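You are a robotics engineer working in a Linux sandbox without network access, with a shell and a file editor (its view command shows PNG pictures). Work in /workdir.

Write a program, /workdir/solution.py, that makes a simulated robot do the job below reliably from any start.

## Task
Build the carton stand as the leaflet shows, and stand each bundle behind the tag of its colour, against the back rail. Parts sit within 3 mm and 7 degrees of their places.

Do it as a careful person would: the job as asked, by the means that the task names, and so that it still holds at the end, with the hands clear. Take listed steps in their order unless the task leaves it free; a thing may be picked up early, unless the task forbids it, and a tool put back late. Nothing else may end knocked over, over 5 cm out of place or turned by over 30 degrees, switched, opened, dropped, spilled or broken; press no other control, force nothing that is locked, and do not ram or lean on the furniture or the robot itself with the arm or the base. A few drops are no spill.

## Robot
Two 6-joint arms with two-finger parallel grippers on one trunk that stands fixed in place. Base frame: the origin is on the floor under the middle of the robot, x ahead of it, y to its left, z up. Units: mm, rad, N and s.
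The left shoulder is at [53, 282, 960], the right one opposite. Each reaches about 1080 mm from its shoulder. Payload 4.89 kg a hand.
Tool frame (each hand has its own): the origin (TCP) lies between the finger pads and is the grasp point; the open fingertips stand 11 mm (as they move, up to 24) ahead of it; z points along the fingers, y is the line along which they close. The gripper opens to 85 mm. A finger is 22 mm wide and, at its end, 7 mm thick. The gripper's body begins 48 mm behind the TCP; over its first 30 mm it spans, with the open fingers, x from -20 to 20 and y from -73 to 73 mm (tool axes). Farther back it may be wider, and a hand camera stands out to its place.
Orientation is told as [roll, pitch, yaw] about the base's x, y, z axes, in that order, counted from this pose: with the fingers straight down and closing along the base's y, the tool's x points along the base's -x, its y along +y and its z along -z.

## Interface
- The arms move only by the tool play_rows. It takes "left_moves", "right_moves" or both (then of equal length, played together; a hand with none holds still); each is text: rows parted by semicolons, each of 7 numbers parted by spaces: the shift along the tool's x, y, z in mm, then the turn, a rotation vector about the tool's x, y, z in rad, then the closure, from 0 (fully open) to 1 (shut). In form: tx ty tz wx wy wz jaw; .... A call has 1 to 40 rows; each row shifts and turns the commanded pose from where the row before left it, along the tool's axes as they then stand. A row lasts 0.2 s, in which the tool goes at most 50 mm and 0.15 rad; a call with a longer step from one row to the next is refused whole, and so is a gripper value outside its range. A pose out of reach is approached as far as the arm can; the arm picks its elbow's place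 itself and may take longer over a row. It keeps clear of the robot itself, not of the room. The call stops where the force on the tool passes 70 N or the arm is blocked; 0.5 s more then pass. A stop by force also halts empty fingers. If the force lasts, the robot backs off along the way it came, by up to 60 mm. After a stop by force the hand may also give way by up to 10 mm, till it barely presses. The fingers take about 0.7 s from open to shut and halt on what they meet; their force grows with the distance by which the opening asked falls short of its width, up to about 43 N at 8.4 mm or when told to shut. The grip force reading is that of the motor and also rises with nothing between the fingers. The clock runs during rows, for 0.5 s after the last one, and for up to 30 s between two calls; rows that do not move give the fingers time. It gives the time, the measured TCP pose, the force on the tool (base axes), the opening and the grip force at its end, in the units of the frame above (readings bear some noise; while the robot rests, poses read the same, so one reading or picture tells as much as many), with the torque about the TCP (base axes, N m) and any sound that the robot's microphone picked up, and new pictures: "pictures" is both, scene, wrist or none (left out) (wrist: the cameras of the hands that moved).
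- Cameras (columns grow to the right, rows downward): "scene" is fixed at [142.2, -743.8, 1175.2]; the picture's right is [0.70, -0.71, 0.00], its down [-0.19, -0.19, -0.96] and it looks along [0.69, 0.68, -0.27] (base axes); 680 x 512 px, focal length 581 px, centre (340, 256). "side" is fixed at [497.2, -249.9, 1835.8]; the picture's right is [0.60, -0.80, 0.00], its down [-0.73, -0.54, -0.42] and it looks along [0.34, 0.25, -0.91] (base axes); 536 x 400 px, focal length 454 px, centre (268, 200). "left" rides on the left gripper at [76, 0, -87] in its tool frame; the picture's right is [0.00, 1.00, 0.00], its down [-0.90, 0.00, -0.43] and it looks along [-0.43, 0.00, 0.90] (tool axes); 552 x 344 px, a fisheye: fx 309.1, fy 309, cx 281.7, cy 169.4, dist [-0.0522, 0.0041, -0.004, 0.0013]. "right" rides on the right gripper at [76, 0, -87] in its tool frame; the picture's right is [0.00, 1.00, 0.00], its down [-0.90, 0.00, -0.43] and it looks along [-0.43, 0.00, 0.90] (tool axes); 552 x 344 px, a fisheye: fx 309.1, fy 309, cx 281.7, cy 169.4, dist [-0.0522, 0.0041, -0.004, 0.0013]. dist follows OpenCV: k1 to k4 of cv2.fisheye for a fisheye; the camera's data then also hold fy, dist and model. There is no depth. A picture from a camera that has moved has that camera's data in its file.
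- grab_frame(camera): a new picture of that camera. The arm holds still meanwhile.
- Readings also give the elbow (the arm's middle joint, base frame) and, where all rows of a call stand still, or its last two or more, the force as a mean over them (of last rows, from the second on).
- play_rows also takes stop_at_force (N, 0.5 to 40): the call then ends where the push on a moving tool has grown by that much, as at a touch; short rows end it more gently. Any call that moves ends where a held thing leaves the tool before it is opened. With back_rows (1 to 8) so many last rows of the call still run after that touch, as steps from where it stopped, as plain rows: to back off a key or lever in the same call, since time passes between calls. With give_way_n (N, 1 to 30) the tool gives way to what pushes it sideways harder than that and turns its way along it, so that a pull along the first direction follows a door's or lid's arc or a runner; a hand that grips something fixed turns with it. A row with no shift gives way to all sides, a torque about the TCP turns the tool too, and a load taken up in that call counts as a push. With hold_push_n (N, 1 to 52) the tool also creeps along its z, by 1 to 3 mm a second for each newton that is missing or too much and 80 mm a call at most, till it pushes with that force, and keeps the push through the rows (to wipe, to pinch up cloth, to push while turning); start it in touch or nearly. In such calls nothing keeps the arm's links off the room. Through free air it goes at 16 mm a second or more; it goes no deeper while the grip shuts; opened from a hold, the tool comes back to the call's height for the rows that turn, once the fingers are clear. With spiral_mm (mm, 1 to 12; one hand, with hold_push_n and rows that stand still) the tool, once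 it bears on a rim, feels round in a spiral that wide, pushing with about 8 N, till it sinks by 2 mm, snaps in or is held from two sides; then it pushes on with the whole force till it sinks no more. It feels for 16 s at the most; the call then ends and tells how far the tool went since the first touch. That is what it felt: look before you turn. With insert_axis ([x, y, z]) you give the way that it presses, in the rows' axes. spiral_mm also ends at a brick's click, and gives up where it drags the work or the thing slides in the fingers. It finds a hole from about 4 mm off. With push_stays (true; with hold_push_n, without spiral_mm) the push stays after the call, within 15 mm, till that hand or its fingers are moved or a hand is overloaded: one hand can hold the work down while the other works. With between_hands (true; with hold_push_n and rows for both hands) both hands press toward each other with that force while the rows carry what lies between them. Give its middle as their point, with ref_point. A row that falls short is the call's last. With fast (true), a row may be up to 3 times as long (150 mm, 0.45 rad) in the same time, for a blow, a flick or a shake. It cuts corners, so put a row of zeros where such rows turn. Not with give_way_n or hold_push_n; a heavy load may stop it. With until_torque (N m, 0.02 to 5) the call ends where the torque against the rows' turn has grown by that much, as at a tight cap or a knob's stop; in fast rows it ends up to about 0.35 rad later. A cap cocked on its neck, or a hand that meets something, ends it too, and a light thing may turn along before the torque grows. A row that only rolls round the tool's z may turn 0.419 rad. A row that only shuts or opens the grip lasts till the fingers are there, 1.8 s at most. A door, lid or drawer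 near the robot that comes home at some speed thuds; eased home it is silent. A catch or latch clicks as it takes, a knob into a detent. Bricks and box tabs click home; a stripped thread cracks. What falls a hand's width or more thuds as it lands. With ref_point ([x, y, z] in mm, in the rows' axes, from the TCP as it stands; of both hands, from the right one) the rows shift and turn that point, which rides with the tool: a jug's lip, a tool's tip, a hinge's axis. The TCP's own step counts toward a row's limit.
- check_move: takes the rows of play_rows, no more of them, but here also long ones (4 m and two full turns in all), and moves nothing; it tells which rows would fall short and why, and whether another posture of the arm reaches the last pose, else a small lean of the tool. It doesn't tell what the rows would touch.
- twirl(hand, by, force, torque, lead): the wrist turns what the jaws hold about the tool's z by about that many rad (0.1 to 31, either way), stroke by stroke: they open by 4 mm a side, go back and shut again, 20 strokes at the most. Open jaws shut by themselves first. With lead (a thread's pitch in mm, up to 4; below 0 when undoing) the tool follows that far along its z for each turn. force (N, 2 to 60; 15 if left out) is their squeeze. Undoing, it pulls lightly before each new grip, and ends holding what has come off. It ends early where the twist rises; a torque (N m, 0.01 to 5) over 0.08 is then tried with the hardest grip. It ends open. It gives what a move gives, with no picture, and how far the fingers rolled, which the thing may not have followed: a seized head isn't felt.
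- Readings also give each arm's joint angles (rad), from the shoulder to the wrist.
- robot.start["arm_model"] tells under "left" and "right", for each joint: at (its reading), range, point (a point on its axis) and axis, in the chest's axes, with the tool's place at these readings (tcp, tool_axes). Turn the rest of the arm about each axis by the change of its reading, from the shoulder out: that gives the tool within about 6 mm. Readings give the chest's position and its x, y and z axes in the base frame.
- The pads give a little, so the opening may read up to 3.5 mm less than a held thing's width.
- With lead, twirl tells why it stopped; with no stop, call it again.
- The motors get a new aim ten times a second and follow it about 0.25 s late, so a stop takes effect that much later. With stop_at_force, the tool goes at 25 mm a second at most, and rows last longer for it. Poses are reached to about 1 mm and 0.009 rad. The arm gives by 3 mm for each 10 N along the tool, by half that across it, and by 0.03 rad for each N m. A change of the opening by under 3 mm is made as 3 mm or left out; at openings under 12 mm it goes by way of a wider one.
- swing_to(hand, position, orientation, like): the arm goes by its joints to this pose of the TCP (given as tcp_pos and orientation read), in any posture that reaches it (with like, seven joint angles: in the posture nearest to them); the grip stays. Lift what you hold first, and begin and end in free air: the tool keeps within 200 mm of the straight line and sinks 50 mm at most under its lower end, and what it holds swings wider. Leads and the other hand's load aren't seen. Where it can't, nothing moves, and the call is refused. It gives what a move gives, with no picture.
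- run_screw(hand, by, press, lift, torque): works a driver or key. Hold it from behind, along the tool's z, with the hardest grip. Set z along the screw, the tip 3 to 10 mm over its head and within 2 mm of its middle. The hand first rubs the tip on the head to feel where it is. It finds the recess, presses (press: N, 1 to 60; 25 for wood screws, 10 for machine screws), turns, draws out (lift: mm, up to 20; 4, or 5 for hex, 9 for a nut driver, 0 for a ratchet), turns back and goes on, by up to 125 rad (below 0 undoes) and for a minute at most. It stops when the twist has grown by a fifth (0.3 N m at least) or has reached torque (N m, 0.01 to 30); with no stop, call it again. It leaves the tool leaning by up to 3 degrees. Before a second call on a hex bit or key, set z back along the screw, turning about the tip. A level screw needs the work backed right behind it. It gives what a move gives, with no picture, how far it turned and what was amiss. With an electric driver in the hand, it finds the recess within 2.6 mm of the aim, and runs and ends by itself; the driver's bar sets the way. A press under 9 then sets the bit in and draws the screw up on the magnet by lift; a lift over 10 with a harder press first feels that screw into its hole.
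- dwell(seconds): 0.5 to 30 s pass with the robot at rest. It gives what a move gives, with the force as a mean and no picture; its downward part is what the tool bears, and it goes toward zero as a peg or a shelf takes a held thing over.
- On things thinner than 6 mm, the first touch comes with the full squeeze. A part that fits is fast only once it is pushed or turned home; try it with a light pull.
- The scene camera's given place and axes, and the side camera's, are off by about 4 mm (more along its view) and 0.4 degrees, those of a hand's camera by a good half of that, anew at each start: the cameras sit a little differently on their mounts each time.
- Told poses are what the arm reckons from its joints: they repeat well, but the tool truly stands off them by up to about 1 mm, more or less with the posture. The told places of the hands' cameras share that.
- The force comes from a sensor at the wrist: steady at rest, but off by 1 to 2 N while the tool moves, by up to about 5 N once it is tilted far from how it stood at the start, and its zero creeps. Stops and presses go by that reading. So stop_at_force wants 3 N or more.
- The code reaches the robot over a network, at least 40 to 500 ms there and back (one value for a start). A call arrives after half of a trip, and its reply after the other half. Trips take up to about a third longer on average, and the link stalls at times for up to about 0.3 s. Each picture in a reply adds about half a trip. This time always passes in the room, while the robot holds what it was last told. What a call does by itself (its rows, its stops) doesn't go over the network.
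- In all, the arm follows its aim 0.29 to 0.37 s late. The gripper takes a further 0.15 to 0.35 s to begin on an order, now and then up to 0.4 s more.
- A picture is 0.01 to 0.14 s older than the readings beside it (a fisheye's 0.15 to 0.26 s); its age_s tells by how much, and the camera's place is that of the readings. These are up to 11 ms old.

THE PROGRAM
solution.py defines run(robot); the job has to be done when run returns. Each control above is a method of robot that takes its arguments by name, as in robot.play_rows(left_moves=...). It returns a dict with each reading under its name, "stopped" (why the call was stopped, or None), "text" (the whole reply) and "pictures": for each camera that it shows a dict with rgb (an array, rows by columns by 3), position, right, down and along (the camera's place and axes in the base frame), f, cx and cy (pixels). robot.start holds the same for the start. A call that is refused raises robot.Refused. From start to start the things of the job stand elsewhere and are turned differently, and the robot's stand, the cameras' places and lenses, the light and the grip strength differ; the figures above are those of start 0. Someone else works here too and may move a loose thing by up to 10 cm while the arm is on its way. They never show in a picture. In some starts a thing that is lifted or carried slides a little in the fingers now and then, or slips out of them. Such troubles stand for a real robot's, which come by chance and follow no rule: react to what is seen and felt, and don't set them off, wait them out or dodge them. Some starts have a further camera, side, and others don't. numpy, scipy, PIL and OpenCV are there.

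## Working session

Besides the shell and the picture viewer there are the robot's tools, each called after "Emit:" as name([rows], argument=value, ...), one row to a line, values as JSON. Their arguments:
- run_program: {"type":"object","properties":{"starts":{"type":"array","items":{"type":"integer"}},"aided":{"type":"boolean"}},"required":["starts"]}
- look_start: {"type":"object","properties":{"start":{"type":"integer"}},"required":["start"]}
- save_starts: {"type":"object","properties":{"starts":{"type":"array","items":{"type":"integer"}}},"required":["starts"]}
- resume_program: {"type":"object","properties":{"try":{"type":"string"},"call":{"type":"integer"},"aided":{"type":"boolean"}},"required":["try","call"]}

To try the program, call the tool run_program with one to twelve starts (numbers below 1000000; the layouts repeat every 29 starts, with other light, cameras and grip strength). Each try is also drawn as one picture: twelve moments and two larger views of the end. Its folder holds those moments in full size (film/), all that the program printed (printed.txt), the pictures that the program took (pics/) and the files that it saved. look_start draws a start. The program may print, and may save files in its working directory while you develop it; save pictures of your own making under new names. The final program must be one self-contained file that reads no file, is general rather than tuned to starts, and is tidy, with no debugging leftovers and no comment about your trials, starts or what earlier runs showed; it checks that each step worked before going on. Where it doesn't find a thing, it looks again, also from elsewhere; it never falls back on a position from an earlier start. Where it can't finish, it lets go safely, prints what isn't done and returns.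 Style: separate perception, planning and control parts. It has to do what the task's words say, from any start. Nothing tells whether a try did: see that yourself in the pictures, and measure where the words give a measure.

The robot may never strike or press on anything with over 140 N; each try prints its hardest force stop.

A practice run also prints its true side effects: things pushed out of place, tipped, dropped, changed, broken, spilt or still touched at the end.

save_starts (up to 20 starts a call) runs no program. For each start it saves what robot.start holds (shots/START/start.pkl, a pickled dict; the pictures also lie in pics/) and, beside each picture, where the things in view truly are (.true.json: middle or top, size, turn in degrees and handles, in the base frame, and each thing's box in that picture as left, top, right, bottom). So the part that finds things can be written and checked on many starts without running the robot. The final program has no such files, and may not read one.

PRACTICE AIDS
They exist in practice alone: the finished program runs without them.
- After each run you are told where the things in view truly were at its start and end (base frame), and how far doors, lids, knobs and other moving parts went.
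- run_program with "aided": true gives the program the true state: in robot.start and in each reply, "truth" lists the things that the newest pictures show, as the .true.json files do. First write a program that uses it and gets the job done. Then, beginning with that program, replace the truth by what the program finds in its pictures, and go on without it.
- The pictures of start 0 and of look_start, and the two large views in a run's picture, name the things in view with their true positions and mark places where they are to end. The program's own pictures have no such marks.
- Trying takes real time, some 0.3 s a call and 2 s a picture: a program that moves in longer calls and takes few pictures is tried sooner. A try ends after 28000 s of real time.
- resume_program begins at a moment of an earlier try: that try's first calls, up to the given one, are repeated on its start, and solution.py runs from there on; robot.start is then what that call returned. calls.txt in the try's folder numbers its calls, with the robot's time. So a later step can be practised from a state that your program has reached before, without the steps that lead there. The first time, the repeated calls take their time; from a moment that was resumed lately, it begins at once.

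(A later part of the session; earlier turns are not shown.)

```bash
cd /workdir; sed -n 331,640p src/d_perception.py
```

```text
        coarse, hiding = plane[::4, ::4], Boxes.joined([view.blind, others]).grown(1.2)
        hidden = np.array([hiding.hides(view.pose[:3, 3], row) for row in coarse], np.float32)
        clear = cv2.resize(hidden, plane.shape[1::-1]) < 0.1
        weight = view.lens.shows(pixels) * clear * (300 / np.linalg.norm(plane - view.pose[:3, 3], axis=2)) ** 2
        total += weight * sample(view.likeness(shape.tint), pixels)
        weights += weight
    flat = (total + 0.03 * total.sum() / max(weights.sum(), 1e-6)) / (weights + 0.03)
    step = {"base": 5, "rail": 3, "tag": 12}.get(shape.kind, 6) * DEG
    headings = np.arange(0, np.pi / 2 if shape.kind == "base" else np.pi, step)
    scores = np.array([cv2.matchTemplate(flat.astype(np.float32), top_pattern(shape, heading, cell)[0], cv2.TM_CCORR)
                       for heading in headings])
    best, which = scores.max(0), scores.argmax(0)
    guesses = []
    while len(guesses) < count and best.max() > 0.08:
        row, column = np.unravel_index(best.argmax(), best.shape)
        guesses.append(pose((xs[column + pad], ys[row + pad], origin_z), turn(headings[which[row, column]] * Z)))
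        cv2.circle(best, (int(column), int(row)), int(14 / cell), 0, -1)
    return guesses


def tinted_cells(views, tint, cells, others):
    """For a block of points in space: how much each has the tint in all views that see it, if they do from well apart."""
    likeness, shown = [], []
    for view in views:
        pixels = view.project(cells.reshape(-1, *cells.shape[2:]))
        shown.append(view.lens.shows(pixels).ravel())
        likeness.append(sample(view.likeness(tint), pixels).ravel() * shown[-1])
    likely = np.flatnonzero(np.sum(likeness, 0) > 0.2 * np.maximum(np.sum(shown, 0), 4))
    likeness, shown, points = np.array(likeness)[:, likely], np.array(shown)[:, likely], cells.reshape(-1, 3)[likely]
    for view, row in zip(views, shown):
        hiding = Boxes.joined([view.blind, others]).grown(1.2)
        for some in np.array_split(np.flatnonzero(row), row.sum() // 1000 + 1):
            row[some] = ~hiding.hides(view.pose[:3, 3], points[some])
    votes, count = shown & (likeness > 0.3), shown.sum(0)
    sights = sum(row[:, None] * unit(points - view.pose[:3, 3]) for view, row in zip(views, votes))
    parallax = votes.sum(0) - np.linalg.norm(sights, axis=1)
    mean = np.exp((shown * np.log(likeness + 0.1)).sum(0) / (count + 1e-9))
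    tinted = np.zeros(cells.shape[:3], np.float32)
    on_bench = (votes & [view.before_bench(points) for view in views]).any(0)
    tinted.flat[likely] = (on_bench & (votes.sum(0) >= 3) & (parallax > 0.08)) * (mean - 0.3 / (count + 1))
    return tinted


def on_its_sides(where):
    """The rail's pose rolled about its length till it lies level, on a wide side and on a narrow one."""
    along = where[:3, 1]
    level = unit(np.cross(along, Z))
    return [pose(where[:3, 3], frame(along, up)) for up in (level, np.cross(level, along))]


def search_fallen(views, shape, spot, level, others, cell=3.0):
    """First guesses at the shape's pose, best first, however it may lie round this spot.

    Poses are drawn by chance through the space that has the shape's tint, and the best are bred on.
    Faces count as they are turned up to the light: they should have the tint, and what is beside them not.
    """
    size = np.array([130, 130, 56])
    corner = np.r_[spot[:2] - cell * size[:2] / 2, level - cell / 2]
    tint = tinted_cells(views, shape.tint, corner + cell * np.indices(size).transpose(1, 2, 3, 0), others)
    tint = np.pad(tint[1:-1, 1:-1, 1:-1], 1)
    tinted = tint > 0.35
    if tinted.sum() < 10:
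        return []
    distance, chance = distance_transform_edt(~tinted) * cell, np.random.default_rng(0)
    some = chance.choice(np.flatnonzero(shape.tints == shape.tint), 40 if shape.wires else 64, replace=False)
    outward = np.cross(shape.along, Y)[some] if shape.wires else shape.outward[some]
    core = shape.points[some] - shape.middle - (0 if shape.wires else 2.5 * outward + shape.normals[some])
    probes = np.vstack([core, core + 9 * outward])

    def scores(middles, rotations, blur):
        at = (middles[:, None] + probes @ rotations.transpose(0, 2, 1) - corner) / cell
        inner, outer = np.split(np.ravel_multi_index(np.round(at).astype(int).transpose(2, 0, 1), size, mode="clip"), 2, 1)
        merit = np.exp(-0.5 * (distance.flat[inner] / blur) ** 2) + tint.flat[inner] - tint.flat[outer]
        light = np.clip(0.25 + rotations[:, 2] @ shape.normals[some].T, 0, 1)
        return (light * merit * (at[:, :len(core), 2] > -1)).sum(1) / light.sum(1)

    draws = 80000
    rotations = Rotation.from_quat(chance.normal(size=(draws, 4))).as_matrix()
    middles = corner + cell * chance.choice(np.argwhere(tinted), draws) - np.einsum("nij,nj->ni", rotations, chance.choice(core, draws))
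    worth = scores(middles, rotations, 8)
    for blur, keep in ((8, 1200), (7, 800), (6, 500), (5, 300), (4, 200), (3, 150), (2.5, 100), (2, 60), (2, 60)):
        best = np.argsort(-worth)[:keep].repeat(30)
        twists = chance.normal(0, 0.7 * blur, (len(best), 6)) * chance.random((len(best), 1))
        middles = middles[best] + twists[:, :3]
        rotations = Rotation.from_rotvec(twists[:, 3:] / core.std(0).max() / 1.5).as_matrix() @ rotations[best]
        worth = scores(middles, rotations, blur)
        best = worth.reshape(keep, 30).argmax(1) + 30 * np.arange(keep)
        middles, rotations, worth = middles[best], rotations[best], worth[best]
    found, guesses = [pose(middles[k], rotations[k]) for k in np.argsort(-worth)], []
    for guess in [way for where in found for way in (*on_its_sides(where), where)] if shape.kind == "rail" else found:
        guess = guess @ pose(-shape.middle)
        if all(np.linalg.norm(apply(guess, shape.points[some])[:, None] - apply(other, shape.points), axis=2).min(1).max() > 5
               for other in guesses):
            guesses.append(guess)
        if len(guesses) == 9:
            break
    return guesses


# ---- Keeping track of the parts ------------------------------------------------------

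def resting(shape, where, level):
    """The nearest pose in which the shape lies flat on a top at this level."""
    axis = np.argmax(abs(where[2, :3]))
    up = where[:3, axis] * np.sign(where[2, axis])
    flat = pose(where[:3, 3], turn(unit(np.cross(up, Z)) * np.arccos(min(up[2], 1))) @ where[:3, :3])
    return shifted(flat, (level - shape.boxes.at(flat).corners()[..., 2].min()) * Z)


def holder_at(scene, part, where):
    """The piece of holder round a part, if at this pose it stands in one."""
    floor = scene.level + HOLDER_FLOOR
    on_base = abs(apply(inverse(scene.base.pose), where[:3, 3])[:2]).max() < BASE_HALF
    if part.kind not in HOLDER_PIECES or on_base or where[2, 2] < 0.98 or abs(where[2, 3] - floor) > 5:
        return None
    return Boxes.spanning(HOLDER_PIECES[part.kind]).at(resting(part.shape, where, floor))


def note(scene, part, where):
    """Notes where a part is; one that all but lies flat on the board, the base or its holder's floor is taken to."""
    on_base, holder = inverse(scene.base.pose) @ where, holder_at(scene, part, where)
    part.pose, part.lost_at = where, None
    part.seat = on_base if any(close(on_base, place, 8, 10 * DEG) for place in part.places) else None
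    part.holder = holder or part.holder
    for height in () if part.seat is not None else (HOLDER_FLOOR,) if holder else (0, BASE_THICKNESS):
        flat = resting(part.shape, where, scene.level + height)
        if close(where, flat, 2.0, 1.5 * DEG):
            part.pose = flat


def right_way_up(shape, where, views, blockers):
    """Of the two ways in which a box can lie here: that with a tag's letter where it belongs, else the more upright."""
    ways = [where, where @ pose(2 * shape.middle, turn(np.pi * X))] if shape.kind != "hoop" else [where]
    merits = np.array([way[2, 2] for way in ways])
    for view in views if shape.kind == "tag" else ():
        facing = unit(apply(inverse(where), view.pose[:3, 3]))[0]
        letter = [(np.sign(facing) * TAG_SIZE[0] / 2, y, LETTER_HEIGHT + z) for y in range(-8, 9, 2) for z in range(-6, 7, 2)]
        patches = np.array([apply(way, letter) for way in ways])
        hidden = Boxes.joined([blockers, view.blind]).hides(view.pose[:3, 3], patches.reshape(-1, 3))
        if not hidden.any() and view.lens.shows(view.project(patches)).all():
            merits += abs(facing) * sample(view.rgb, view.project(patches)).min(2).mean(1) / 3
    return ways[merits.argmax()]


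def fit_part(scene, part, views, guess, trials):
    """Fits one part by itself; trials are (leeway, reaches), the likeliest first."""
    others = Boxes.joined([scene.solids(without=[part]), holder_at(scene, part, guess) or Boxes()])
    trials = [([Item(part.shape, guess, leeway)], reaches) for leeway, reaches in trials]
    return likeliest(clearest(views, part.shape, guess, others), trials, others)[0]


def track(scene, part, views):
    """Brings a part's pose up to date, or takes it as lost where the views show that it is no longer there.

    What sits in the stand can hardly move and is often all but hidden, so it takes more to think otherwise of it.
    """
    result = fit_part(scene, part, views, part.pose, ((STILL, NEAR), (RESTING, FAR), (FREE, FAR)))
    if refuted(result) if part.seat is None else refuted(result, 130) and not scene.missing():
        part.lose()
    elif convincing(result) if part.seat is None else beyond_doubt(result) and not close(result.pose, part.pose, 2.5, 3 * DEG):
        note(scene, part, result.pose)


def stand_items(scene, where, leeway, without=None):
    """The base at this pose, with the parts that sit in it."""
    return [Item(scene.base.shape, where, leeway)] + [Item(part.shape, where @ part.seat, RIDING, rides=True)
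                                                      for part in scene.seated() if part is not without]


def round_stand(scene, without=None):
    return scene.solids(without=[scene.base, *scene.seated(), without])


def track_stand(scene, views):
    """Brings the base's pose up to date; False where the views show that it is no longer there."""
    base = scene.base
    trials = [(stand_items(scene, base.pose, leeway), reaches) for leeway, reaches in ((STILL, NEAR), (RESTING, FAR))]
    result = likeliest(clearest(views, base.shape, base.pose, Boxes()), trials, round_stand(scene))[0]
    if convincing(result):
        scene.set_base(resting(base.shape, result.pose, scene.level))
    return not refuted(result)


def fit_by_stand(scene, part, views, guesses):
    """Fits a part together with the stand, so that the cameras' own errors cancel; gives its pose or None.

    guesses are (item, reaches) for the part, the likeliest first.
    """
    base = scene.base
    trials = [(stand_items(scene, base.pose, STILL if reaches is not FAR else RESTING, part) + [item], reaches)
              for item, reaches in guesses]
    stand, *_, result = likeliest(views, trials, round_stand(scene, part))
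    if refuted(stand) or not convincing(result):
        return None
    scene.set_base(resting(base.shape, stand.pose, scene.level))
    return base.pose @ inverse(stand.pose) @ result.pose


def guesses_in_hand(arm):
    """How the held part may lie: as it was gripped, slid down between the pads, or swung round in them."""
    part, pivot = arm.held, arm.held.pose @ arm.grip.site
    down = pivot[2, 1] * pivot[:3, 1] - Z
    poses = [shifted(part.pose, slide * down) for slide in (0, 8, 16, 25)]
    poses += [pivot @ pose(rotation=turn(swing * Y)) @ inverse(arm.grip.site) for swing in (0.2, -0.2, 0.45, -0.45)]
    return [(Item(part.shape, part.pose, PINCHED, pivot), NEAR)] + [(Item(part.shape, where, SLIDING, pivot), FAR) for where in poses]


def guesses_in_place(scene, part, place):
    """How a part may lie that was let go in this place: seated, or caught on the way."""
    where = scene.base.pose @ place
    pivot = where @ pose(ENTRY_DEPTH[part.kind] / 2 * Z)
    return [(Item(part.shape, where, SEATED + ROLLING * (part.kind == "hoop"), pivot), MIDDLING),
            (Item(part.shape, where, FREE), FAR)]


def locate_base(scene, views, levels, area):
    """Searches the area for the base, on a top near one of these levels; tells whether it was found."""
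    shape, others, fits = scene.base.shape, round_stand(scene), []
    for level in levels:
        for guess in search_upright(views, shape, level, area, 1, others):
            rough = fit(views, [Item(shape, guess, AT_ANY_HEIGHT)], others, (16, 12, 8, 6))[0].pose
            for quarter in range(4):
                turned = rough @ pose(rotation=turn(quarter * np.pi / 2 * Z))
                fits.append(fit(views, stand_items(scene, turned, AT_ANY_HEIGHT), others, FAR[1:])[0])
    best = max(filter(convincing, fits), key=lambda result: result.support, default=None)
    if best is None or best.support < 0.8:
        return False
    scene.level = scene.level or best.pose[2, 3] - BASE_THICKNESS
    scene.set_base(resting(shape, best.pose, scene.level))
    return True


def calibrate(scene, views):
    """Finds how the cameras truly sit on the hands, from views of the base; tells whether they showed it."""
    base, mounts = scene.base, {}
    result = fit(views, [Item(base.shape, base.pose, AT_ANY_HEIGHT)], Boxes(), (8, 6, 4, 3, 2, 1.5, 1), mounts)[0]
    if result.support < 0.8:
        return False
    for hand, mount in mounts.items():
        scene.arms[hand].camera_fix = scene.arms[hand].camera_fix @ mount
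    scene.level = result.pose[2, 3] - BASE_THICKNESS
    scene.set_base(resting(base.shape, result.pose, scene.level))
    return True


def locate(scene, parts, views):
    """Searches for these parts, which look alike: in their places, fallen, or upright on the board or in their holder."""
    def taken():
        return Boxes.joined(part.boxes().grown(2) for part in scene.located()[1:])

    def accept(result):
        if waiting and shape.boxes.at(result.pose).distance_to(taken()) > -5:
            part = waiting.pop(0)
            note(scene, part, right_way_up(shape, result.pose, views, scene.solids(without=[part])))

    shape, waiting, doubtful = parts[0].shape, list(parts), []
    lost = [part for part in parts if part.lost_at is not None]
    x, y = scene.base.pose[:2, 3]
    level = scene.level + (HOLDER_FLOOR if shape.kind in HOLDER_PIECES else 0)
    guesses = [(scene.base.pose @ place, FREE / 2) for part in lost[:1] for place in part.places[::2]]
    guesses += [(guess, FREE) for part in lost for guess in search_fallen(views, shape, part.lost_at, scene.level, scene.solids())]
    guesses += [(guess, RESTING) for guess in search_upright(views, shape, level, (x - 330, x + 230, y - 560, y + 560),
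                                                             30 if shape.kind == "hoop" else 8, taken())]
    for guess, leeway in guesses:
        if waiting and shape.boxes.at(guess).distance_to(taken()) > -7:
            result = fit_part(scene, waiting[0], views, guess, ((leeway, FAR),))
            if beyond_doubt(result):
                accept(result)
            elif convincing(result) and result.count > 60:
                doubtful.append(result)
    for result in sorted(doubtful, key=lambda result: -result.support * result.count ** 0.25):
        accept(result)


def take_stock(scene, views):
    """Searches the views for the parts that are missing; tags come last, as the bands have their colours."""
    groups = [[part] for part in (*scene.bundles[::-1], scene.rail)] + [scene.hoops]
    for step in (groups, [[tag] for tag in scene.tags]):
        known = -1
        while known < len(scene.located()) and (step is groups or all(part.pose is not None for part in scene.bundles)):
            known = len(scene.located())
            for group in step:
                missing = [part for part in group if part.pose is None]
                if missing:
                    locate(scene, missing, views)


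def review(scene, views):
    """Brings up to date all that is not in a hand, the bundles in their bays closely; tells whether the base was seen."""
    x, y = scene.base.pose[:2, 3]
    if not (track_stand(scene, views) or locate_base(scene, views, [scene.level], (x - 160, x + 160, y - 160, y + 160))):
        return False
    for part in scene.located()[1:]:
        if not scene.holder_of(part):
            track(scene, part, views)
    for bundle in (bundle for bundle in scene.bundles if bundle.seat is not None):
        best = clearest(views, bundle.shape, bundle.pose, scene.solids(without=[bundle]))
        seen = fit_by_stand(scene, bundle, best, [(Item(bundle.shape, bundle.pose, RESTING), MIDDLING)])
        note(scene, bundle, bundle.pose if seen is None else seen)
    return True
```

```bash
cd /workdir; cat src/e_planning.py
```

```text
# ======================================================================================
# Planning
# ======================================================================================

REACH = 814.0  # the longest stretch that the arm is sent to
CLEAR, SNUG = 10.0, 1.5  # the room kept while travelling, and the least room on a straight way in or out
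SLIDE, SAG = 4.0, 22.0  # by so much a load may have slid in the fingers unseen: to any side, and farther down
HANDS_APART = 12.0  # the least room between the two grippers
PAD_HALF = 11.0  # a grip's point lies this far from the pads' tips and sides
SKIM = 1.7  # the room between the fingertips and the level of a part's underside
SIGHT = turn(-13 * DEG * Y) @ Z  # the middle of what the camera sees past the fingers, in tool axes


def in_reach(hand, tool, spare=0.0):
    stand = posture(hand, tool)
    return 330 < stand.stretch < REACH - spare and stand.bend > 0.5 + spare / 100 and abs(stand.roll) < 3.0 - spare / 50


class Space:
    """The room that one arm has among the things that it must not touch, and beside the other arm."""

    def __init__(self, hand, *solids, other_arm=Boxes()):
        self.hand, self.solids, self.other_arm = hand, Boxes.joined(solids), other_arm

    def rooms(self, tool, gap, load=Boxes()):
        if not in_reach(self.hand, tool):
            return np.full(2, -np.inf)
        body = Boxes.joined([body_boxes(self.hand, tool, gap), load.at(tool)])
        return np.array([body.distance_to(self.solids), body.distance_to(self.other_arm)])

    def room(self, tool, gap, load=Boxes()):
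        return self.rooms(tool, gap, load).min()


def space_of(scene, arm):
    """The arm's space as things stand now."""
    return Space(arm.hand, scene.solids(without=[arm.held]), scene.fence, other_arm=scene.other(arm).boxes().grown(CLEAR))


# ---- Paths ---------------------------------------------------------------------------

def rest_pose(scene, hand):
    return pose((440, SHOULDERS[hand][1], scene.level + TALLEST + 120), FINGERS_DOWN)


def raised(hand, tool, height, axes=(1, 1, 0)):
    """The pose lifted to this height, and drawn in along these axes as far as the arm's reach asks."""
    tool = shifted(tool, max(0, height - tool[2, 3]) * Z)
    inward = unit((SHOULDERS[hand] - tool[:3, 3]) * axes)
    drawn = (shifted(tool, distance * inward) for distance in range(0, 200, 4))
    return next((at for at in drawn if posture(hand, at).stretch < REACH - 3), tool)


def unwound(hand, a, b):
    """Poses after a, up to b, between which the last joint keeps within its range."""
    first, last = posture(hand, a).roll, posture(hand, b).roll
    if max(abs(last - first), gap_between(a, b)[1]) < 2.6:
        return [b]
    middle = pose((a[:3, 3] + b[:3, 3]) / 2, frame(a[:3, 1], a[:3, 2] + b[:3, 2]))
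    return [middle @ pose(rotation=turn(((first + last) / 2 - posture(hand, middle).roll) * Z)), b]


def passable(space, corners, gap, load, clear=CLEAR - 1, sag=0.0):
    """Whether the straight ways between the poses keep clear, also if the load sags; close to an end they may be as tight."""
    ends = [(tool[:3, 3], np.maximum(space.rooms(tool, gap, load), (-6, -40)) - 1) for tool in (corners[0], corners[-1])]
    samples = [(a, b, share) for a, b in zip(corners, corners[1:])
               for share in np.linspace(0, 1, int(max(np.divide(gap_between(a, b), (10, 0.06)))) + 2)[1:]]
    for a, b, share in itertools.chain(*(samples[first::6] for first in (0, 3, 1, 4, 2, 5))):
        tool = between(a, b, share)
        needed = np.min([rooms + 0.1 * np.linalg.norm(tool[:3, 3] - end) for end, rooms in ends], 0)
        if (space.rooms(tool, gap, load) < np.minimum(needed, clear)).any():
            return False
        lowered = min(sag, *(np.linalg.norm(tool[:2, 3] - end[:2]) for end, _ in ends))
        if lowered > CLEAR / 2 and load.at(shifted(tool, -lowered * Z)).distance_to(space.solids) < 0:
            return False
    return True


def leading_through(hand, corners):
    return [corners[0]] + [tool for a, b in zip(corners, corners[1:]) for tool in unwound(hand, a, b)]


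def plain_route(space, start, goal, gap, load):
    """The straight way, or the lowest clear way up, across and down, with less room if need be; or None."""
    ways = [[]]
    for rise, axes in itertools.product(range(20, 240, 15), ((1, 0, 0), (1, 1, 0), (0, 1, 0))):
        way = [raised(space.hand, end, min(start[2, 3], goal[2, 3]) + rise, axes) for end in (start, goal)]
        ways += [way] if not np.array_equal(way, ways[-1]) else []
    rooms = [(CLEAR - 1, sag) for sag in ((SAG, SAG * 2 / 3, 0) if len(load.centres) else (0,))] + [(CLEAR / 2, 0)]
    for room, way in itertools.product(rooms, ways):
        corners = leading_through(space.hand, [start, *way, goal])
        if passable(space, corners, gap, load, *room):
            return corners
    return None


def winding_route(space, start, goal, gap, load):
    """Grows clear ways from both ends, mostly upward and toward the robot, until two meet; a load stays over the bench."""
    chance, front = np.random.default_rng(0), min(start[0, 3], goal[0, 3]) - 70 if len(load.centres) else 0
    trees = [[start]], [[goal]]
    for attempt in range(500):
        own, other = trees[attempt % 2], trees[1 - attempt % 2]
        way = own[chance.integers(len(own))]
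        step = nudged(way[-1], chance.normal((-30, 0, 25, 0, 0, 0), (45, 45, 30, 0.12, 0.12, 0.2)) * chance.uniform(0.3, 1.5))
        if step[0, 3] < front or space.room(step, gap, load) < CLEAR or not passable(space, [way[-1], step], gap, load):
            continue
        own.append(way + [step])
        nearest = min(other, key=lambda way: np.linalg.norm((way[-1] - step)[:3, 3]))
        link = leading_through(space.hand, [step, nearest[-1]])
        if passable(space, link, gap, load):
            corners = way + link + nearest[-2::-1]
            return corners[::-1] if attempt % 2 else corners
    return None


def in_the_way(scene, arm, tools):
    """Whether the other arm stands too close to any of these poses of the arm's tool."""
    return any(space_of(scene, arm).rooms(tool, FULL_GAP)[1] < CLEAR for tool in tools)


def route(scene, arm, goals, finder):
    """The corners of a clear way to the first of the goals that the finder gets to, or None."""
    space, load = space_of(scene, arm), arm.load().grown(SLIDE)
    for goal in goals:
        corners = space.room(goal, arm.gap, load) > 0 and finder(space, arm.tool, goal, arm.gap, load)
        if corners:
            return corners[1:]
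    return None


def way_out(space, tool, direction, gap, least, load=None):
    """The tightest spot on the straight way out from the pose, and the pose at which all comes free."""
    tightest = np.inf
    for distance in range(0, 200, 10):
        at = shifted(tool, distance * direction)
        room = space.room(at, gap)
        tightest = min(tightest, room)
        if tightest < least:
            break
        if (distance >= 50 and room >= CLEAR) if load is None else space.room(at, gap, load) >= CLEAR:
            return tightest, at
    return -np.inf, None


# ---- Grips ---------------------------------------------------------------------------

# The fingers come along down, close along axis and may reach as far as ahead past the point.
Site = namedtuple("Site", "point axis down width ahead cost")
GRIP_DEPTHS = {"tag": {9: 0}, "rail": {7: 0, -1: 8, -7: 20}, "bundle": {13: 0, 7: 1.5}}  # of the pads' middle, and their costs


def hoop_sites():
    """On the bar, best in its middle and from above, or else on a leg; square to the wire, which turns flat to the pads."""
    spots = [((x, 0, HOOP_BAR), X, -Z, (x / 15) ** 2) for x in (0, 15, -15)]
    spots += [((side * HOOP_HALF_SPAN, 0, z), Z, -side * X, 5 + abs(z - 56) / 16) for side in (1, -1) for z in (20, 40, 56)]
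    for (point, wire, down, cost), quarter in itertools.product(spots, (-1, 0, 1)):
        rolling = turn(quarter * np.pi / 2 * wire)
        yield Site(np.array(point), rolling @ Y, rolling @ down, 6.0, np.inf, cost)
        if quarter:
            yield Site(np.array(point), rolling @ Y, rolling @ down, 6.0, WIRE_RADIUS - SKIM, cost + 4)


def block_sites(shape):
    """Across each side that is narrow enough, from each face; best across the narrowest, in the middle."""
    half = shape.boxes.halves[0]
    for (closing, coming, along), side in itertools.product(itertools.permutations(range(3)), (1, -1)):
        axis, down, aside, width = np.eye(3)[closing], side * np.eye(3)[coming], np.eye(3)[along], 2 * half[closing]
        steps = int(max(half[along] - PAD_HALF, 0) / 13)
        for step, (depth, cost) in itertools.product(range(-steps, steps + 1), GRIP_DEPTHS[shape.kind].items()):
            depth = min(depth, half[coming])
            cost += (step / (2 if shape.kind == "bundle" else 4)) ** 2 + 3 * (half[closing] > half.min())
            if width < FULL_GAP - 20:
                yield Site(shape.middle + 13 * step * aside - (half[coming] - depth) * down, axis, down, width,
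                           2 * half[coming] - depth - SKIM, cost + 3 * (down[2] > -1))


@lru_cache(maxsize=None)
def grips(shape):
    """Each site with the fingers at each slant, and the camera on either side of them."""
    found = []
    for site, slant in itertools.product(hoop_sites() if shape.wires else block_sites(shape), np.arange(-60, 61, 10) * DEG):
        pointing, skims = turn(slant * site.axis) @ site.down, site.ahead < 3
        too_deep = max(0, PAD_HALF * (np.cos(slant) + abs(np.sin(slant))) - site.ahead)
        position = site.point - (fingertip(site.width) - PAD_HALF) * pointing - too_deep * site.down
        found += [Grip(inverse(pose(position, frame(side * site.axis, pointing))), site.width,
                       pose(site.point, frame(site.axis, site.down)), skims, site.cost + 8 * skims * abs(slant))
                  for side in (1, -1)]
    return found


def tool_for(grip, where):
    """The tool's pose when it has this grip on a part at this pose."""
    return where @ inverse(grip.in_hand)


# ---- Moving one part -----------------------------------------------------------------

# free is where the opened gripper is clear of the part, lifted where the held part is clear of all else.
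Access = namedtuple("Access", "room opening free lifted")
Pick = namedtuple("Pick", "cost part hand grip access place")
Put = namedtuple("Put", "cost part hand grip access place drop_off")
Pass = namedtuple("Pass", "cost part hand grip access meeting release")

EASY = 10.0  # the cost of a plan that is not worth bettering
SLANTED_WAYS = [unit(np.array([np.cos(heading), np.sin(heading), rise]))
                for rise in (1.0, 0.25) for heading in np.arange(8) * np.pi / 4]


def approach(space, body, tool, width, least):
    """The roomiest opening and straight way with which the empty gripper gets round the body, or None."""
    beside, best = Space(space.hand, space.solids, body, other_arm=space.other_arm), None
    for margin, direction in itertools.product((9, 5.5, 3.5, 2.5), (-tool[:3, 2], Z)):
        if best is None or margin > best.room + 0.3:
            room, free = way_out(beside, tool, direction, width + 2 * margin, least)
            if free is not None and (best is None or room > best.room):
                best = Access(room, width + 2 * margin, free, tool)
    return best


def leaning_drop_offs(part, place):
    """Where the rail or a tag may be let go, each with a cost, if no arm can hold it upright in its place.

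    It leans, entered only as far as its play allows; let go, it slides home.
    """
    axes = {"rail": (Y,), "tag": (X, Y)}.get(part.kind, ())
    for lean, side, axis in itertools.product((4, 6, 8, 10, 12, 14), (1, -1), axes):
        entered = min(8.0, 0.8 / np.tan(lean * DEG)) * Z
        leaning = pose(entered / 2, turn(side * lean * DEG * axis)) @ pose(-entered / 2)
        yield shifted(place, ENTRY_DEPTH[part.kind] * Z - entered) @ leaning, lean


def resting_poses(scene, part, lying):
    """Poses in which the part could be laid down on the base or the board, the same side up as in this one; roomiest first."""
    shape, base, rated = part.shape, scene.base, []
    lying = pose(rotation=resting(shape, lying, 0)[:3, :3]) @ pose(-shape.middle)
    round_base = Boxes.joined([scene.solids(without=[part, base]), base.boxes().only(slice(1, None))])
    round_board = scene.solids(without=[part])
    for x, y, heading in itertools.product(*(np.arange(*ends, 20) for ends in scene.spread.T), np.arange(0, 360, 30) * DEG):
        where = pose((x, y, 0), turn(heading * Z)) @ lying
        corners = shape.boxes.at(where).corners().reshape(-1, 3)
        if (np.clip(corners[:, :2], *scene.spread) == corners[:, :2]).all():
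            on_base = abs(apply(inverse(base.pose), corners)[:, :2]).max() < BASE_HALF
            where[2, 3] += scene.level + on_base * BASE_THICKNESS - corners[:, 2].min()
            room = shape.boxes.at(where).distance_to(round_base if on_base else round_board, enough=70)
            rated += [(np.hypot(x - base.pose[0, 3], y) / 10 + 30 * (not on_base) - room, where)] if room > CLEAR else []
    return [where for _, where in sorted(rated, key=lambda pair: pair[0])]


class Mover:
    """Plans the next move of one part, as things stand."""

    def __init__(self, scene, part):
        self.scene, self.part, self.holder, self.places = scene, part, scene.holder_of(part), free_places(scene, part)
        self.upright = [(place, place, n // 2 / 4) for n, place in enumerate(self.places)]
        self.aslant = [(place, *drop_off) for place in self.places for drop_off in leaning_drop_offs(part, place)]
        parked = [body_boxes(hand, rest_pose(scene, hand), FULL_GAP).grown(2 * CLEAR) for hand in HANDS]
        self.spaces = {hand: Space(hand, scene.solids(without=[part]), scene.fence, other_arm=other)
                       for hand, other in zip(HANDS, parked[::-1])}
        self.neighbours = Boxes.joined(other.boxes() for other in scene.located() if other not in (part, scene.base))

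    def strain(self, hand, tool):
        """A cost for how awkward a pose is for the arm."""
        if tool[2, 2] > -0.35 or not in_reach(hand, tool, spare=0 if self.holder else 4):
            return np.inf
        stand = posture(hand, tool)
        return (4 * (1 + tool[2, 2]) + max(0, stand.stretch - 780) / 30 + (stand.roll / np.pi) ** 2
                + self.scene.aversion(hand, tool))

    def holds(self, where):
        """The (cost, hand, grip) that reach the part at this pose, cheapest first."""
        options = ((grip.cost + self.strain(hand, tool_for(grip, where)), hand, grip)
                   for grip in grips(self.part.shape) for hand in HANDS)
        return sorted((option for option in options if option[0] < np.inf), key=lambda option: option[0])

    def snags(self, body, shift):
        """Whether the part would catch on another as it is shifted."""
        gaps = [body.at(pose(share * shift)).distance_to(self.neighbours)
                for share in np.linspace(0, 1, int(np.linalg.norm(shift) / 3) + 2)]
        return min(gaps) < min(gaps[0], 0) - 2.5

    def access(self, hand, grip, where, ways=(Z,), leaving=False):
        """How the gripper gets to and from the part at this pose, empty and holding it, or None.

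        Empty fingers that are only leaving may brush what stands beside them.
        """
        space, tool, boxes = self.spaces[hand], tool_for(grip, where), self.part.shape.boxes
        least = -SNUG if self.holder and hand == self.holder.hand else -0.5 if grip.skims else SNUG
        for way in ways if space.room(tool, grip.width) >= least else ():
            room, lifted = way_out(space, tool, way, grip.width, least, boxes.at(grip.in_hand).grown(SLIDE))
            if lifted is not None and not self.snags(boxes.at(where), (lifted - tool)[:3, 3]):
                empty = approach(space, boxes.at(where), tool, grip.width, min(least, 0) if leaving else least)
                return empty and empty._replace(room=min(room, empty.room), lifted=lifted)
        return None

    def pick(self, cost, hand, grip, place):
        sunk = self.part.seat is not None or holder_at(self.scene, self.part, self.part.pose)
        access = self.access(hand, grip, self.part.pose, [Z] if sunk else [Z, *SLANTED_WAYS])
        return access and Pick(cost + 12 / max(access.room, 1), self.part, hand, grip, access, place)

    def put(self, cost, hand, grip, place, drop_off):
        where = self.scene.base.pose @ drop_off
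        if self.part.shape.boxes.at(where).distance_to(self.neighbours) < -2.5:
            return None
        access = self.access(hand, grip, where, leaving=True)
        return access and Put(cost + 12 / max(access.room, 1), self.part, hand, grip, access, place, drop_off)

    def direct(self, drop_offs):
        """The best Pick, or Put for a part in hand, by which one hand takes it to a (place, drop-off, cost); or None."""
        base, options, plans = self.scene.base.pose, [], []
        holds = [(0, self.holder.hand, self.holder.grip)] if self.holder else self.holds(self.part.pose)
        for place, drop_off, extra in drop_offs:
            extra += gap_between(self.part.pose, base @ place)[1]
            options += [(cost + extra + self.strain(hand, tool_for(grip, base @ drop_off)), hand, grip, place, drop_off)
                        for cost, hand, grip in holds]
        for cost, hand, grip, place, drop_off in sorted(options, key=lambda option: option[0]):
            if cost == np.inf or len(plans) >= 12 or any(cost + 2.5 > plan.cost for plan in plans):
                break
            if self.holder or self.spaces[hand].room(tool_for(grip, self.part.pose), grip.width) > -SNUG:
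                plan = self.put(cost, hand, grip, place, drop_off)
                plan = self.pick(plan.cost, hand, grip, place) if plan and not self.holder else plan
                plans += [plan] if plan else []
        return min(plans, key=lambda plan: plan.cost, default=None)

    def to_first_place(self):
        return self.direct(self.upright[:2])

    def to_other_place(self):
        return self.direct(self.upright[2:])

    def leaning(self):
        return self.direct(self.aslant)

    @cached_property
    def givers(self):
        """The best Picks of each hand, whatever may follow; for a part in hand, the grip as it is."""
        if self.holder:
            return [Pick(0, self.part, self.holder.hand, self.holder.grip, None, None)]
        holds = self.holds(self.part.pose)
        return sorted((pick for hand in HANDS for pick in itertools.islice(
            filter(None, (self.pick(*hold, self.places[0]) for hold in holds if hold[1] == hand)), 50)), key=lambda pick: pick.cost)

    @cached_property
    def takers(self):
        """The best Puts of each hand, each with another grip, however the part may get into that grip."""
        puts = {hand: {} for hand in HANDS}
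        for drop_offs in (self.upright, self.aslant):
            options = [(cost + extra, hand, grip, place, drop_off) for place, drop_off, extra in drop_offs
                       for cost, hand, grip in self.holds(self.scene.base.pose @ drop_off)]
            for cost, hand, grip, place, drop_off in sorted(options, key=lambda option: option[0]):
                if len(puts[hand]) < 40 and id(grip) not in puts[hand]:
                    put = self.put(cost, hand, grip, place, drop_off)
                    puts[hand].update({id(grip): put} if put else {})
            if any(puts.values()):
                break
        return [put for own in puts.values() for put in own.values()]

    def meeting(self, giver, taker):
        """The Pass between the hands and grips of these two plans, low over the base's near side; or None."""
        scene, boxes, pair = self.scene, self.part.shape.boxes, (giver, taker)
        tools = [inverse(each.grip.in_hand) for each in pair]
        grippers = [gripper_boxes(round(each.grip.width + 11)).at(tool) for each, tool in zip(pair, tools)]
        if tools[0][:3, 2] @ tools[1][:3, 2] < -0.55 or grippers[0].distance_to(grippers[1]) < HANDS_APART + SNUG:
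            return None
        leftward = np.subtract(*(apply(tool, -WRIST_TO_TCP * Z) for tool in tools)) * (1 if giver.hand == "left" else -1)
        level = FINGERS_DOWN @ frame(leftward, tools[0][:3, 2] + tools[1][:3, 2]).T
        options = []
        for back, height, yaw, pitch in itertools.product((50, 95, 140), (110, 160, 230), (0, 25, -25), (0, 20)):
            spot = (scene.base.pose[0, 3] - back, scene.base.pose[1, 3] / 2, scene.level + height)
            where = pose(spot, turn(yaw * DEG * Z) @ turn(-pitch * DEG * Y) @ level) @ pose(-self.part.shape.middle)
            options.append(((back + height) / 40 + sum(self.strain(each.hand, where @ tool) for each, tool in zip(pair, tools)), where))
        for cost, where in sorted(options, key=lambda option: option[0]):
            if cost == np.inf or self.spaces[giver.hand].room(where @ tools[0], giver.grip.width, boxes.at(giver.grip.in_hand)) < 2 * CLEAR:
                continue
            ways = []
            for each, other in (pair, pair[::-1]):
                beside = body_boxes(other.hand, tool_for(other.grip, where), other.grip.width).grown(HANDS_APART / 2)
                space = Space(each.hand, self.spaces[each.hand].solids, other_arm=beside)
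                ways.append(approach(space, boxes.at(where), tool_for(each.grip, where), each.grip.width, 5))
            if all(ways):
                return Pass(cost, self.part, taker.hand, taker.grip, ways[1], where, ways[0])
        return None

    def by_both_hands(self):
        """The Pick, or the Pass for a part in hand, by which it gets to a place through both hands; or None."""
        pairs = [(giver, taker) for giver in self.givers for taker in self.takers if giver.hand != taker.hand]
        for giver, taker in sorted(pairs, key=lambda pair: pair[0].cost + pair[1].cost):
            plan = self.meeting(giver, taker)
            if plan:
                return plan if self.holder else giver._replace(place=taker.place)
        return None

    def aside(self):
        """The Pick, or Put for a part in hand, by which it is laid down in the open, best where one hand can finish; or None."""
        def gets_at(plan, where):
            return self.strain(plan.hand, tool_for(plan.grip, where)) < SHUNNED and self.access(plan.hand, plan.grip, where)

        plans = []
        for where in resting_poses(self.scene, self.part, self.part.picked_at if self.holder else self.part.pose)[:120]:
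            giver, spot = next((giver for giver in self.givers if gets_at(giver, where)), None), inverse(self.scene.base.pose) @ where
            if giver:
                plans.append(self.put(0, giver.hand, giver.grip, spot, spot) if self.holder else giver)
                if any(gets_at(taker, where) for taker in self.takers):
                    return plans[-1]
        return plans[0] if plans else None

    def back(self):
        """The Put that returns the part in hand to where it was taken from, or None."""
        origin = self.holder and inverse(self.scene.base.pose) @ self.part.picked_at
        return self.holder and self.direct([(origin, origin, 0)])


def free_places(scene, part):
    """The places left for the part: first the one that it was meant for, or else the farthest from it and the robot."""
    taken = [other.seat for other in scene.seated() if other.kind == part.kind and other is not part]
    places = [place for place in part.places if all(abs((place - seat)[1, 3]) > 20 for seat in taken)]
    if part.goal is None:
        return sorted(places, key=lambda place: -sum(gap_between(scene.base.pose @ place, end)[0] for end in (part.pose, pose())))
    return sorted(places, key=lambda place: round(abs((place - part.goal)[1, 3])))


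def parts_due(scene):
    """The part in hand, or else the parts that the leaflet's next step still lacks."""
    held = [arm.held for arm in scene.arms.values() if arm.held]
    nearest_first = sorted(scene.hoops, key=lambda hoop: gap_between(hoop.pose, scene.base.pose)[0])
    for step in (held, nearest_first, [scene.rail], scene.tags, scene.bundles):
        due = [part for part in step if not part.in_place()]
        if due:
            return due
    return []


def next_move(scene, due):
    """A move for one of these parts by the simplest means that there is, first for those that were handled; or None."""
    movers = [Mover(scene, part) for part in due]
    groups = [[mover] for mover in movers if mover.part.picked_at is not None]
    groups.append([mover for mover in movers if mover.part.picked_at is None])
    means = (Mover.to_first_place, Mover.to_other_place, Mover.leaning, Mover.by_both_hands, Mover.aside, Mover.back)
    for group, plan_for in itertools.product(groups, means):
        plans = []
        for plan in filter(None, map(plan_for, group)):
            plans.append(plan)
            if plan.cost < EASY:
                break
        if plans:
            return min(plans, key=lambda plan: plan.cost)
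    return None


# ---- Viewpoints ----------------------------------------------------------------------

def viewpoints(hand, target, distances):
    turns = itertools.product(range(-180, 180, 30), range(-45, 61, 15), (-30, 0, 30))
    for (yaw, pitch, lean), distance in itertools.product(turns, distances):
        rotation = turn(yaw * DEG * Z) @ turn(-pitch * DEG * Y) @ turn(lean * DEG * X) @ FINGERS_DOWN
        tool = pose(target - rotation @ (CAMERA_ON_TOOL[:3, 3] + distance * SIGHT), rotation)
        if tool[2, 2] < -0.45 and in_reach(hand, tool, spare=10):
            yield tool


def best_viewpoints(scene, space, arm, candidates, badness):
    """The few best of the tool's poses by their badness and the way there, best first."""
    def travel(tool):
        rolled = posture(arm.hand, tool).roll - posture(arm.hand, arm.tool).roll
        return np.linalg.norm((tool - arm.tool)[:3, 3]) / 400 + np.linalg.norm((tool - arm.tool)[:3, 2]) + abs(rolled) / 3

    rated = []
    for cost, tool in sorted(((travel(tool), tool) for tool in candidates), key=lambda pair: pair[0]):
        if len(rated) >= 8 and cost + 0.6 > min(total for total, _ in rated):
            break
        if space.room(tool, arm.gap) >= 2 * CLEAR:
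            rated.append((cost + badness(tool) + scene.aversion(arm.hand, tool), tool))
    return [tool for _, tool in sorted(rated, key=lambda pair: pair[0])[:8]]


def knowledge(arm, tool, shape, where, blockers):
    """What a picture from this pose of the tool would tell of the shape's pose, as a normal matrix."""
    hiding = Boxes.joined([blockers, body_boxes(arm.hand, tool, arm.gap, with_camera=False)])
    rows = lever(outline(arm.lens, tool @ CAMERA_ON_TOOL, shape, where, hiding), pose(where[:3, 3]))
    return rows.T @ rows


def doubt(normal, leeway):
    """How far off, in mm, a pose would be that is known this well."""
    variances = np.diag(np.linalg.inv(normal + np.diag(leeway ** -2.0)))
    return np.sqrt(variances @ [1, 1, 1, 40 ** 2, 40 ** 2, 40 ** 2])


def watching_poses(scene, watcher, part, passing):
    """Poses from which the free hand sees both the base and the part, best first.

    They leave the other hand room to go through the passing poses.
    """
    worker, base = scene.other(watcher), scene.base
    swept = [body_boxes(worker.hand, tool, worker.gap).grown(CLEAR) for tool in (worker.tool, *passing)]
    space = Space(watcher.hand, scene.solids(), scene.fence, *swept)
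    before_part = Boxes.joined([scene.solids(without=[part]), worker.boxes()])
    before_base = Boxes.joined([scene.solids(without=[base]), worker.boxes()])
    own = knowledge(worker, worker.tool, part.shape, part.pose, scene.solids(without=[part]))

    def badness(tool):
        of_part = knowledge(watcher, tool, part.shape, part.pose, before_part)
        of_base = knowledge(watcher, tool, base.shape, base.pose, before_base)
        return 4 * doubt(own + of_part, FREE) + doubt(of_part, FREE) + 4 * doubt(of_base, RESTING)

    target = apply(part.pose, part.shape.middle / 2)
    return best_viewpoints(scene, space, watcher, [watcher.tool, *viewpoints(watcher.hand, target, (200, 260, 330))], badness)
```

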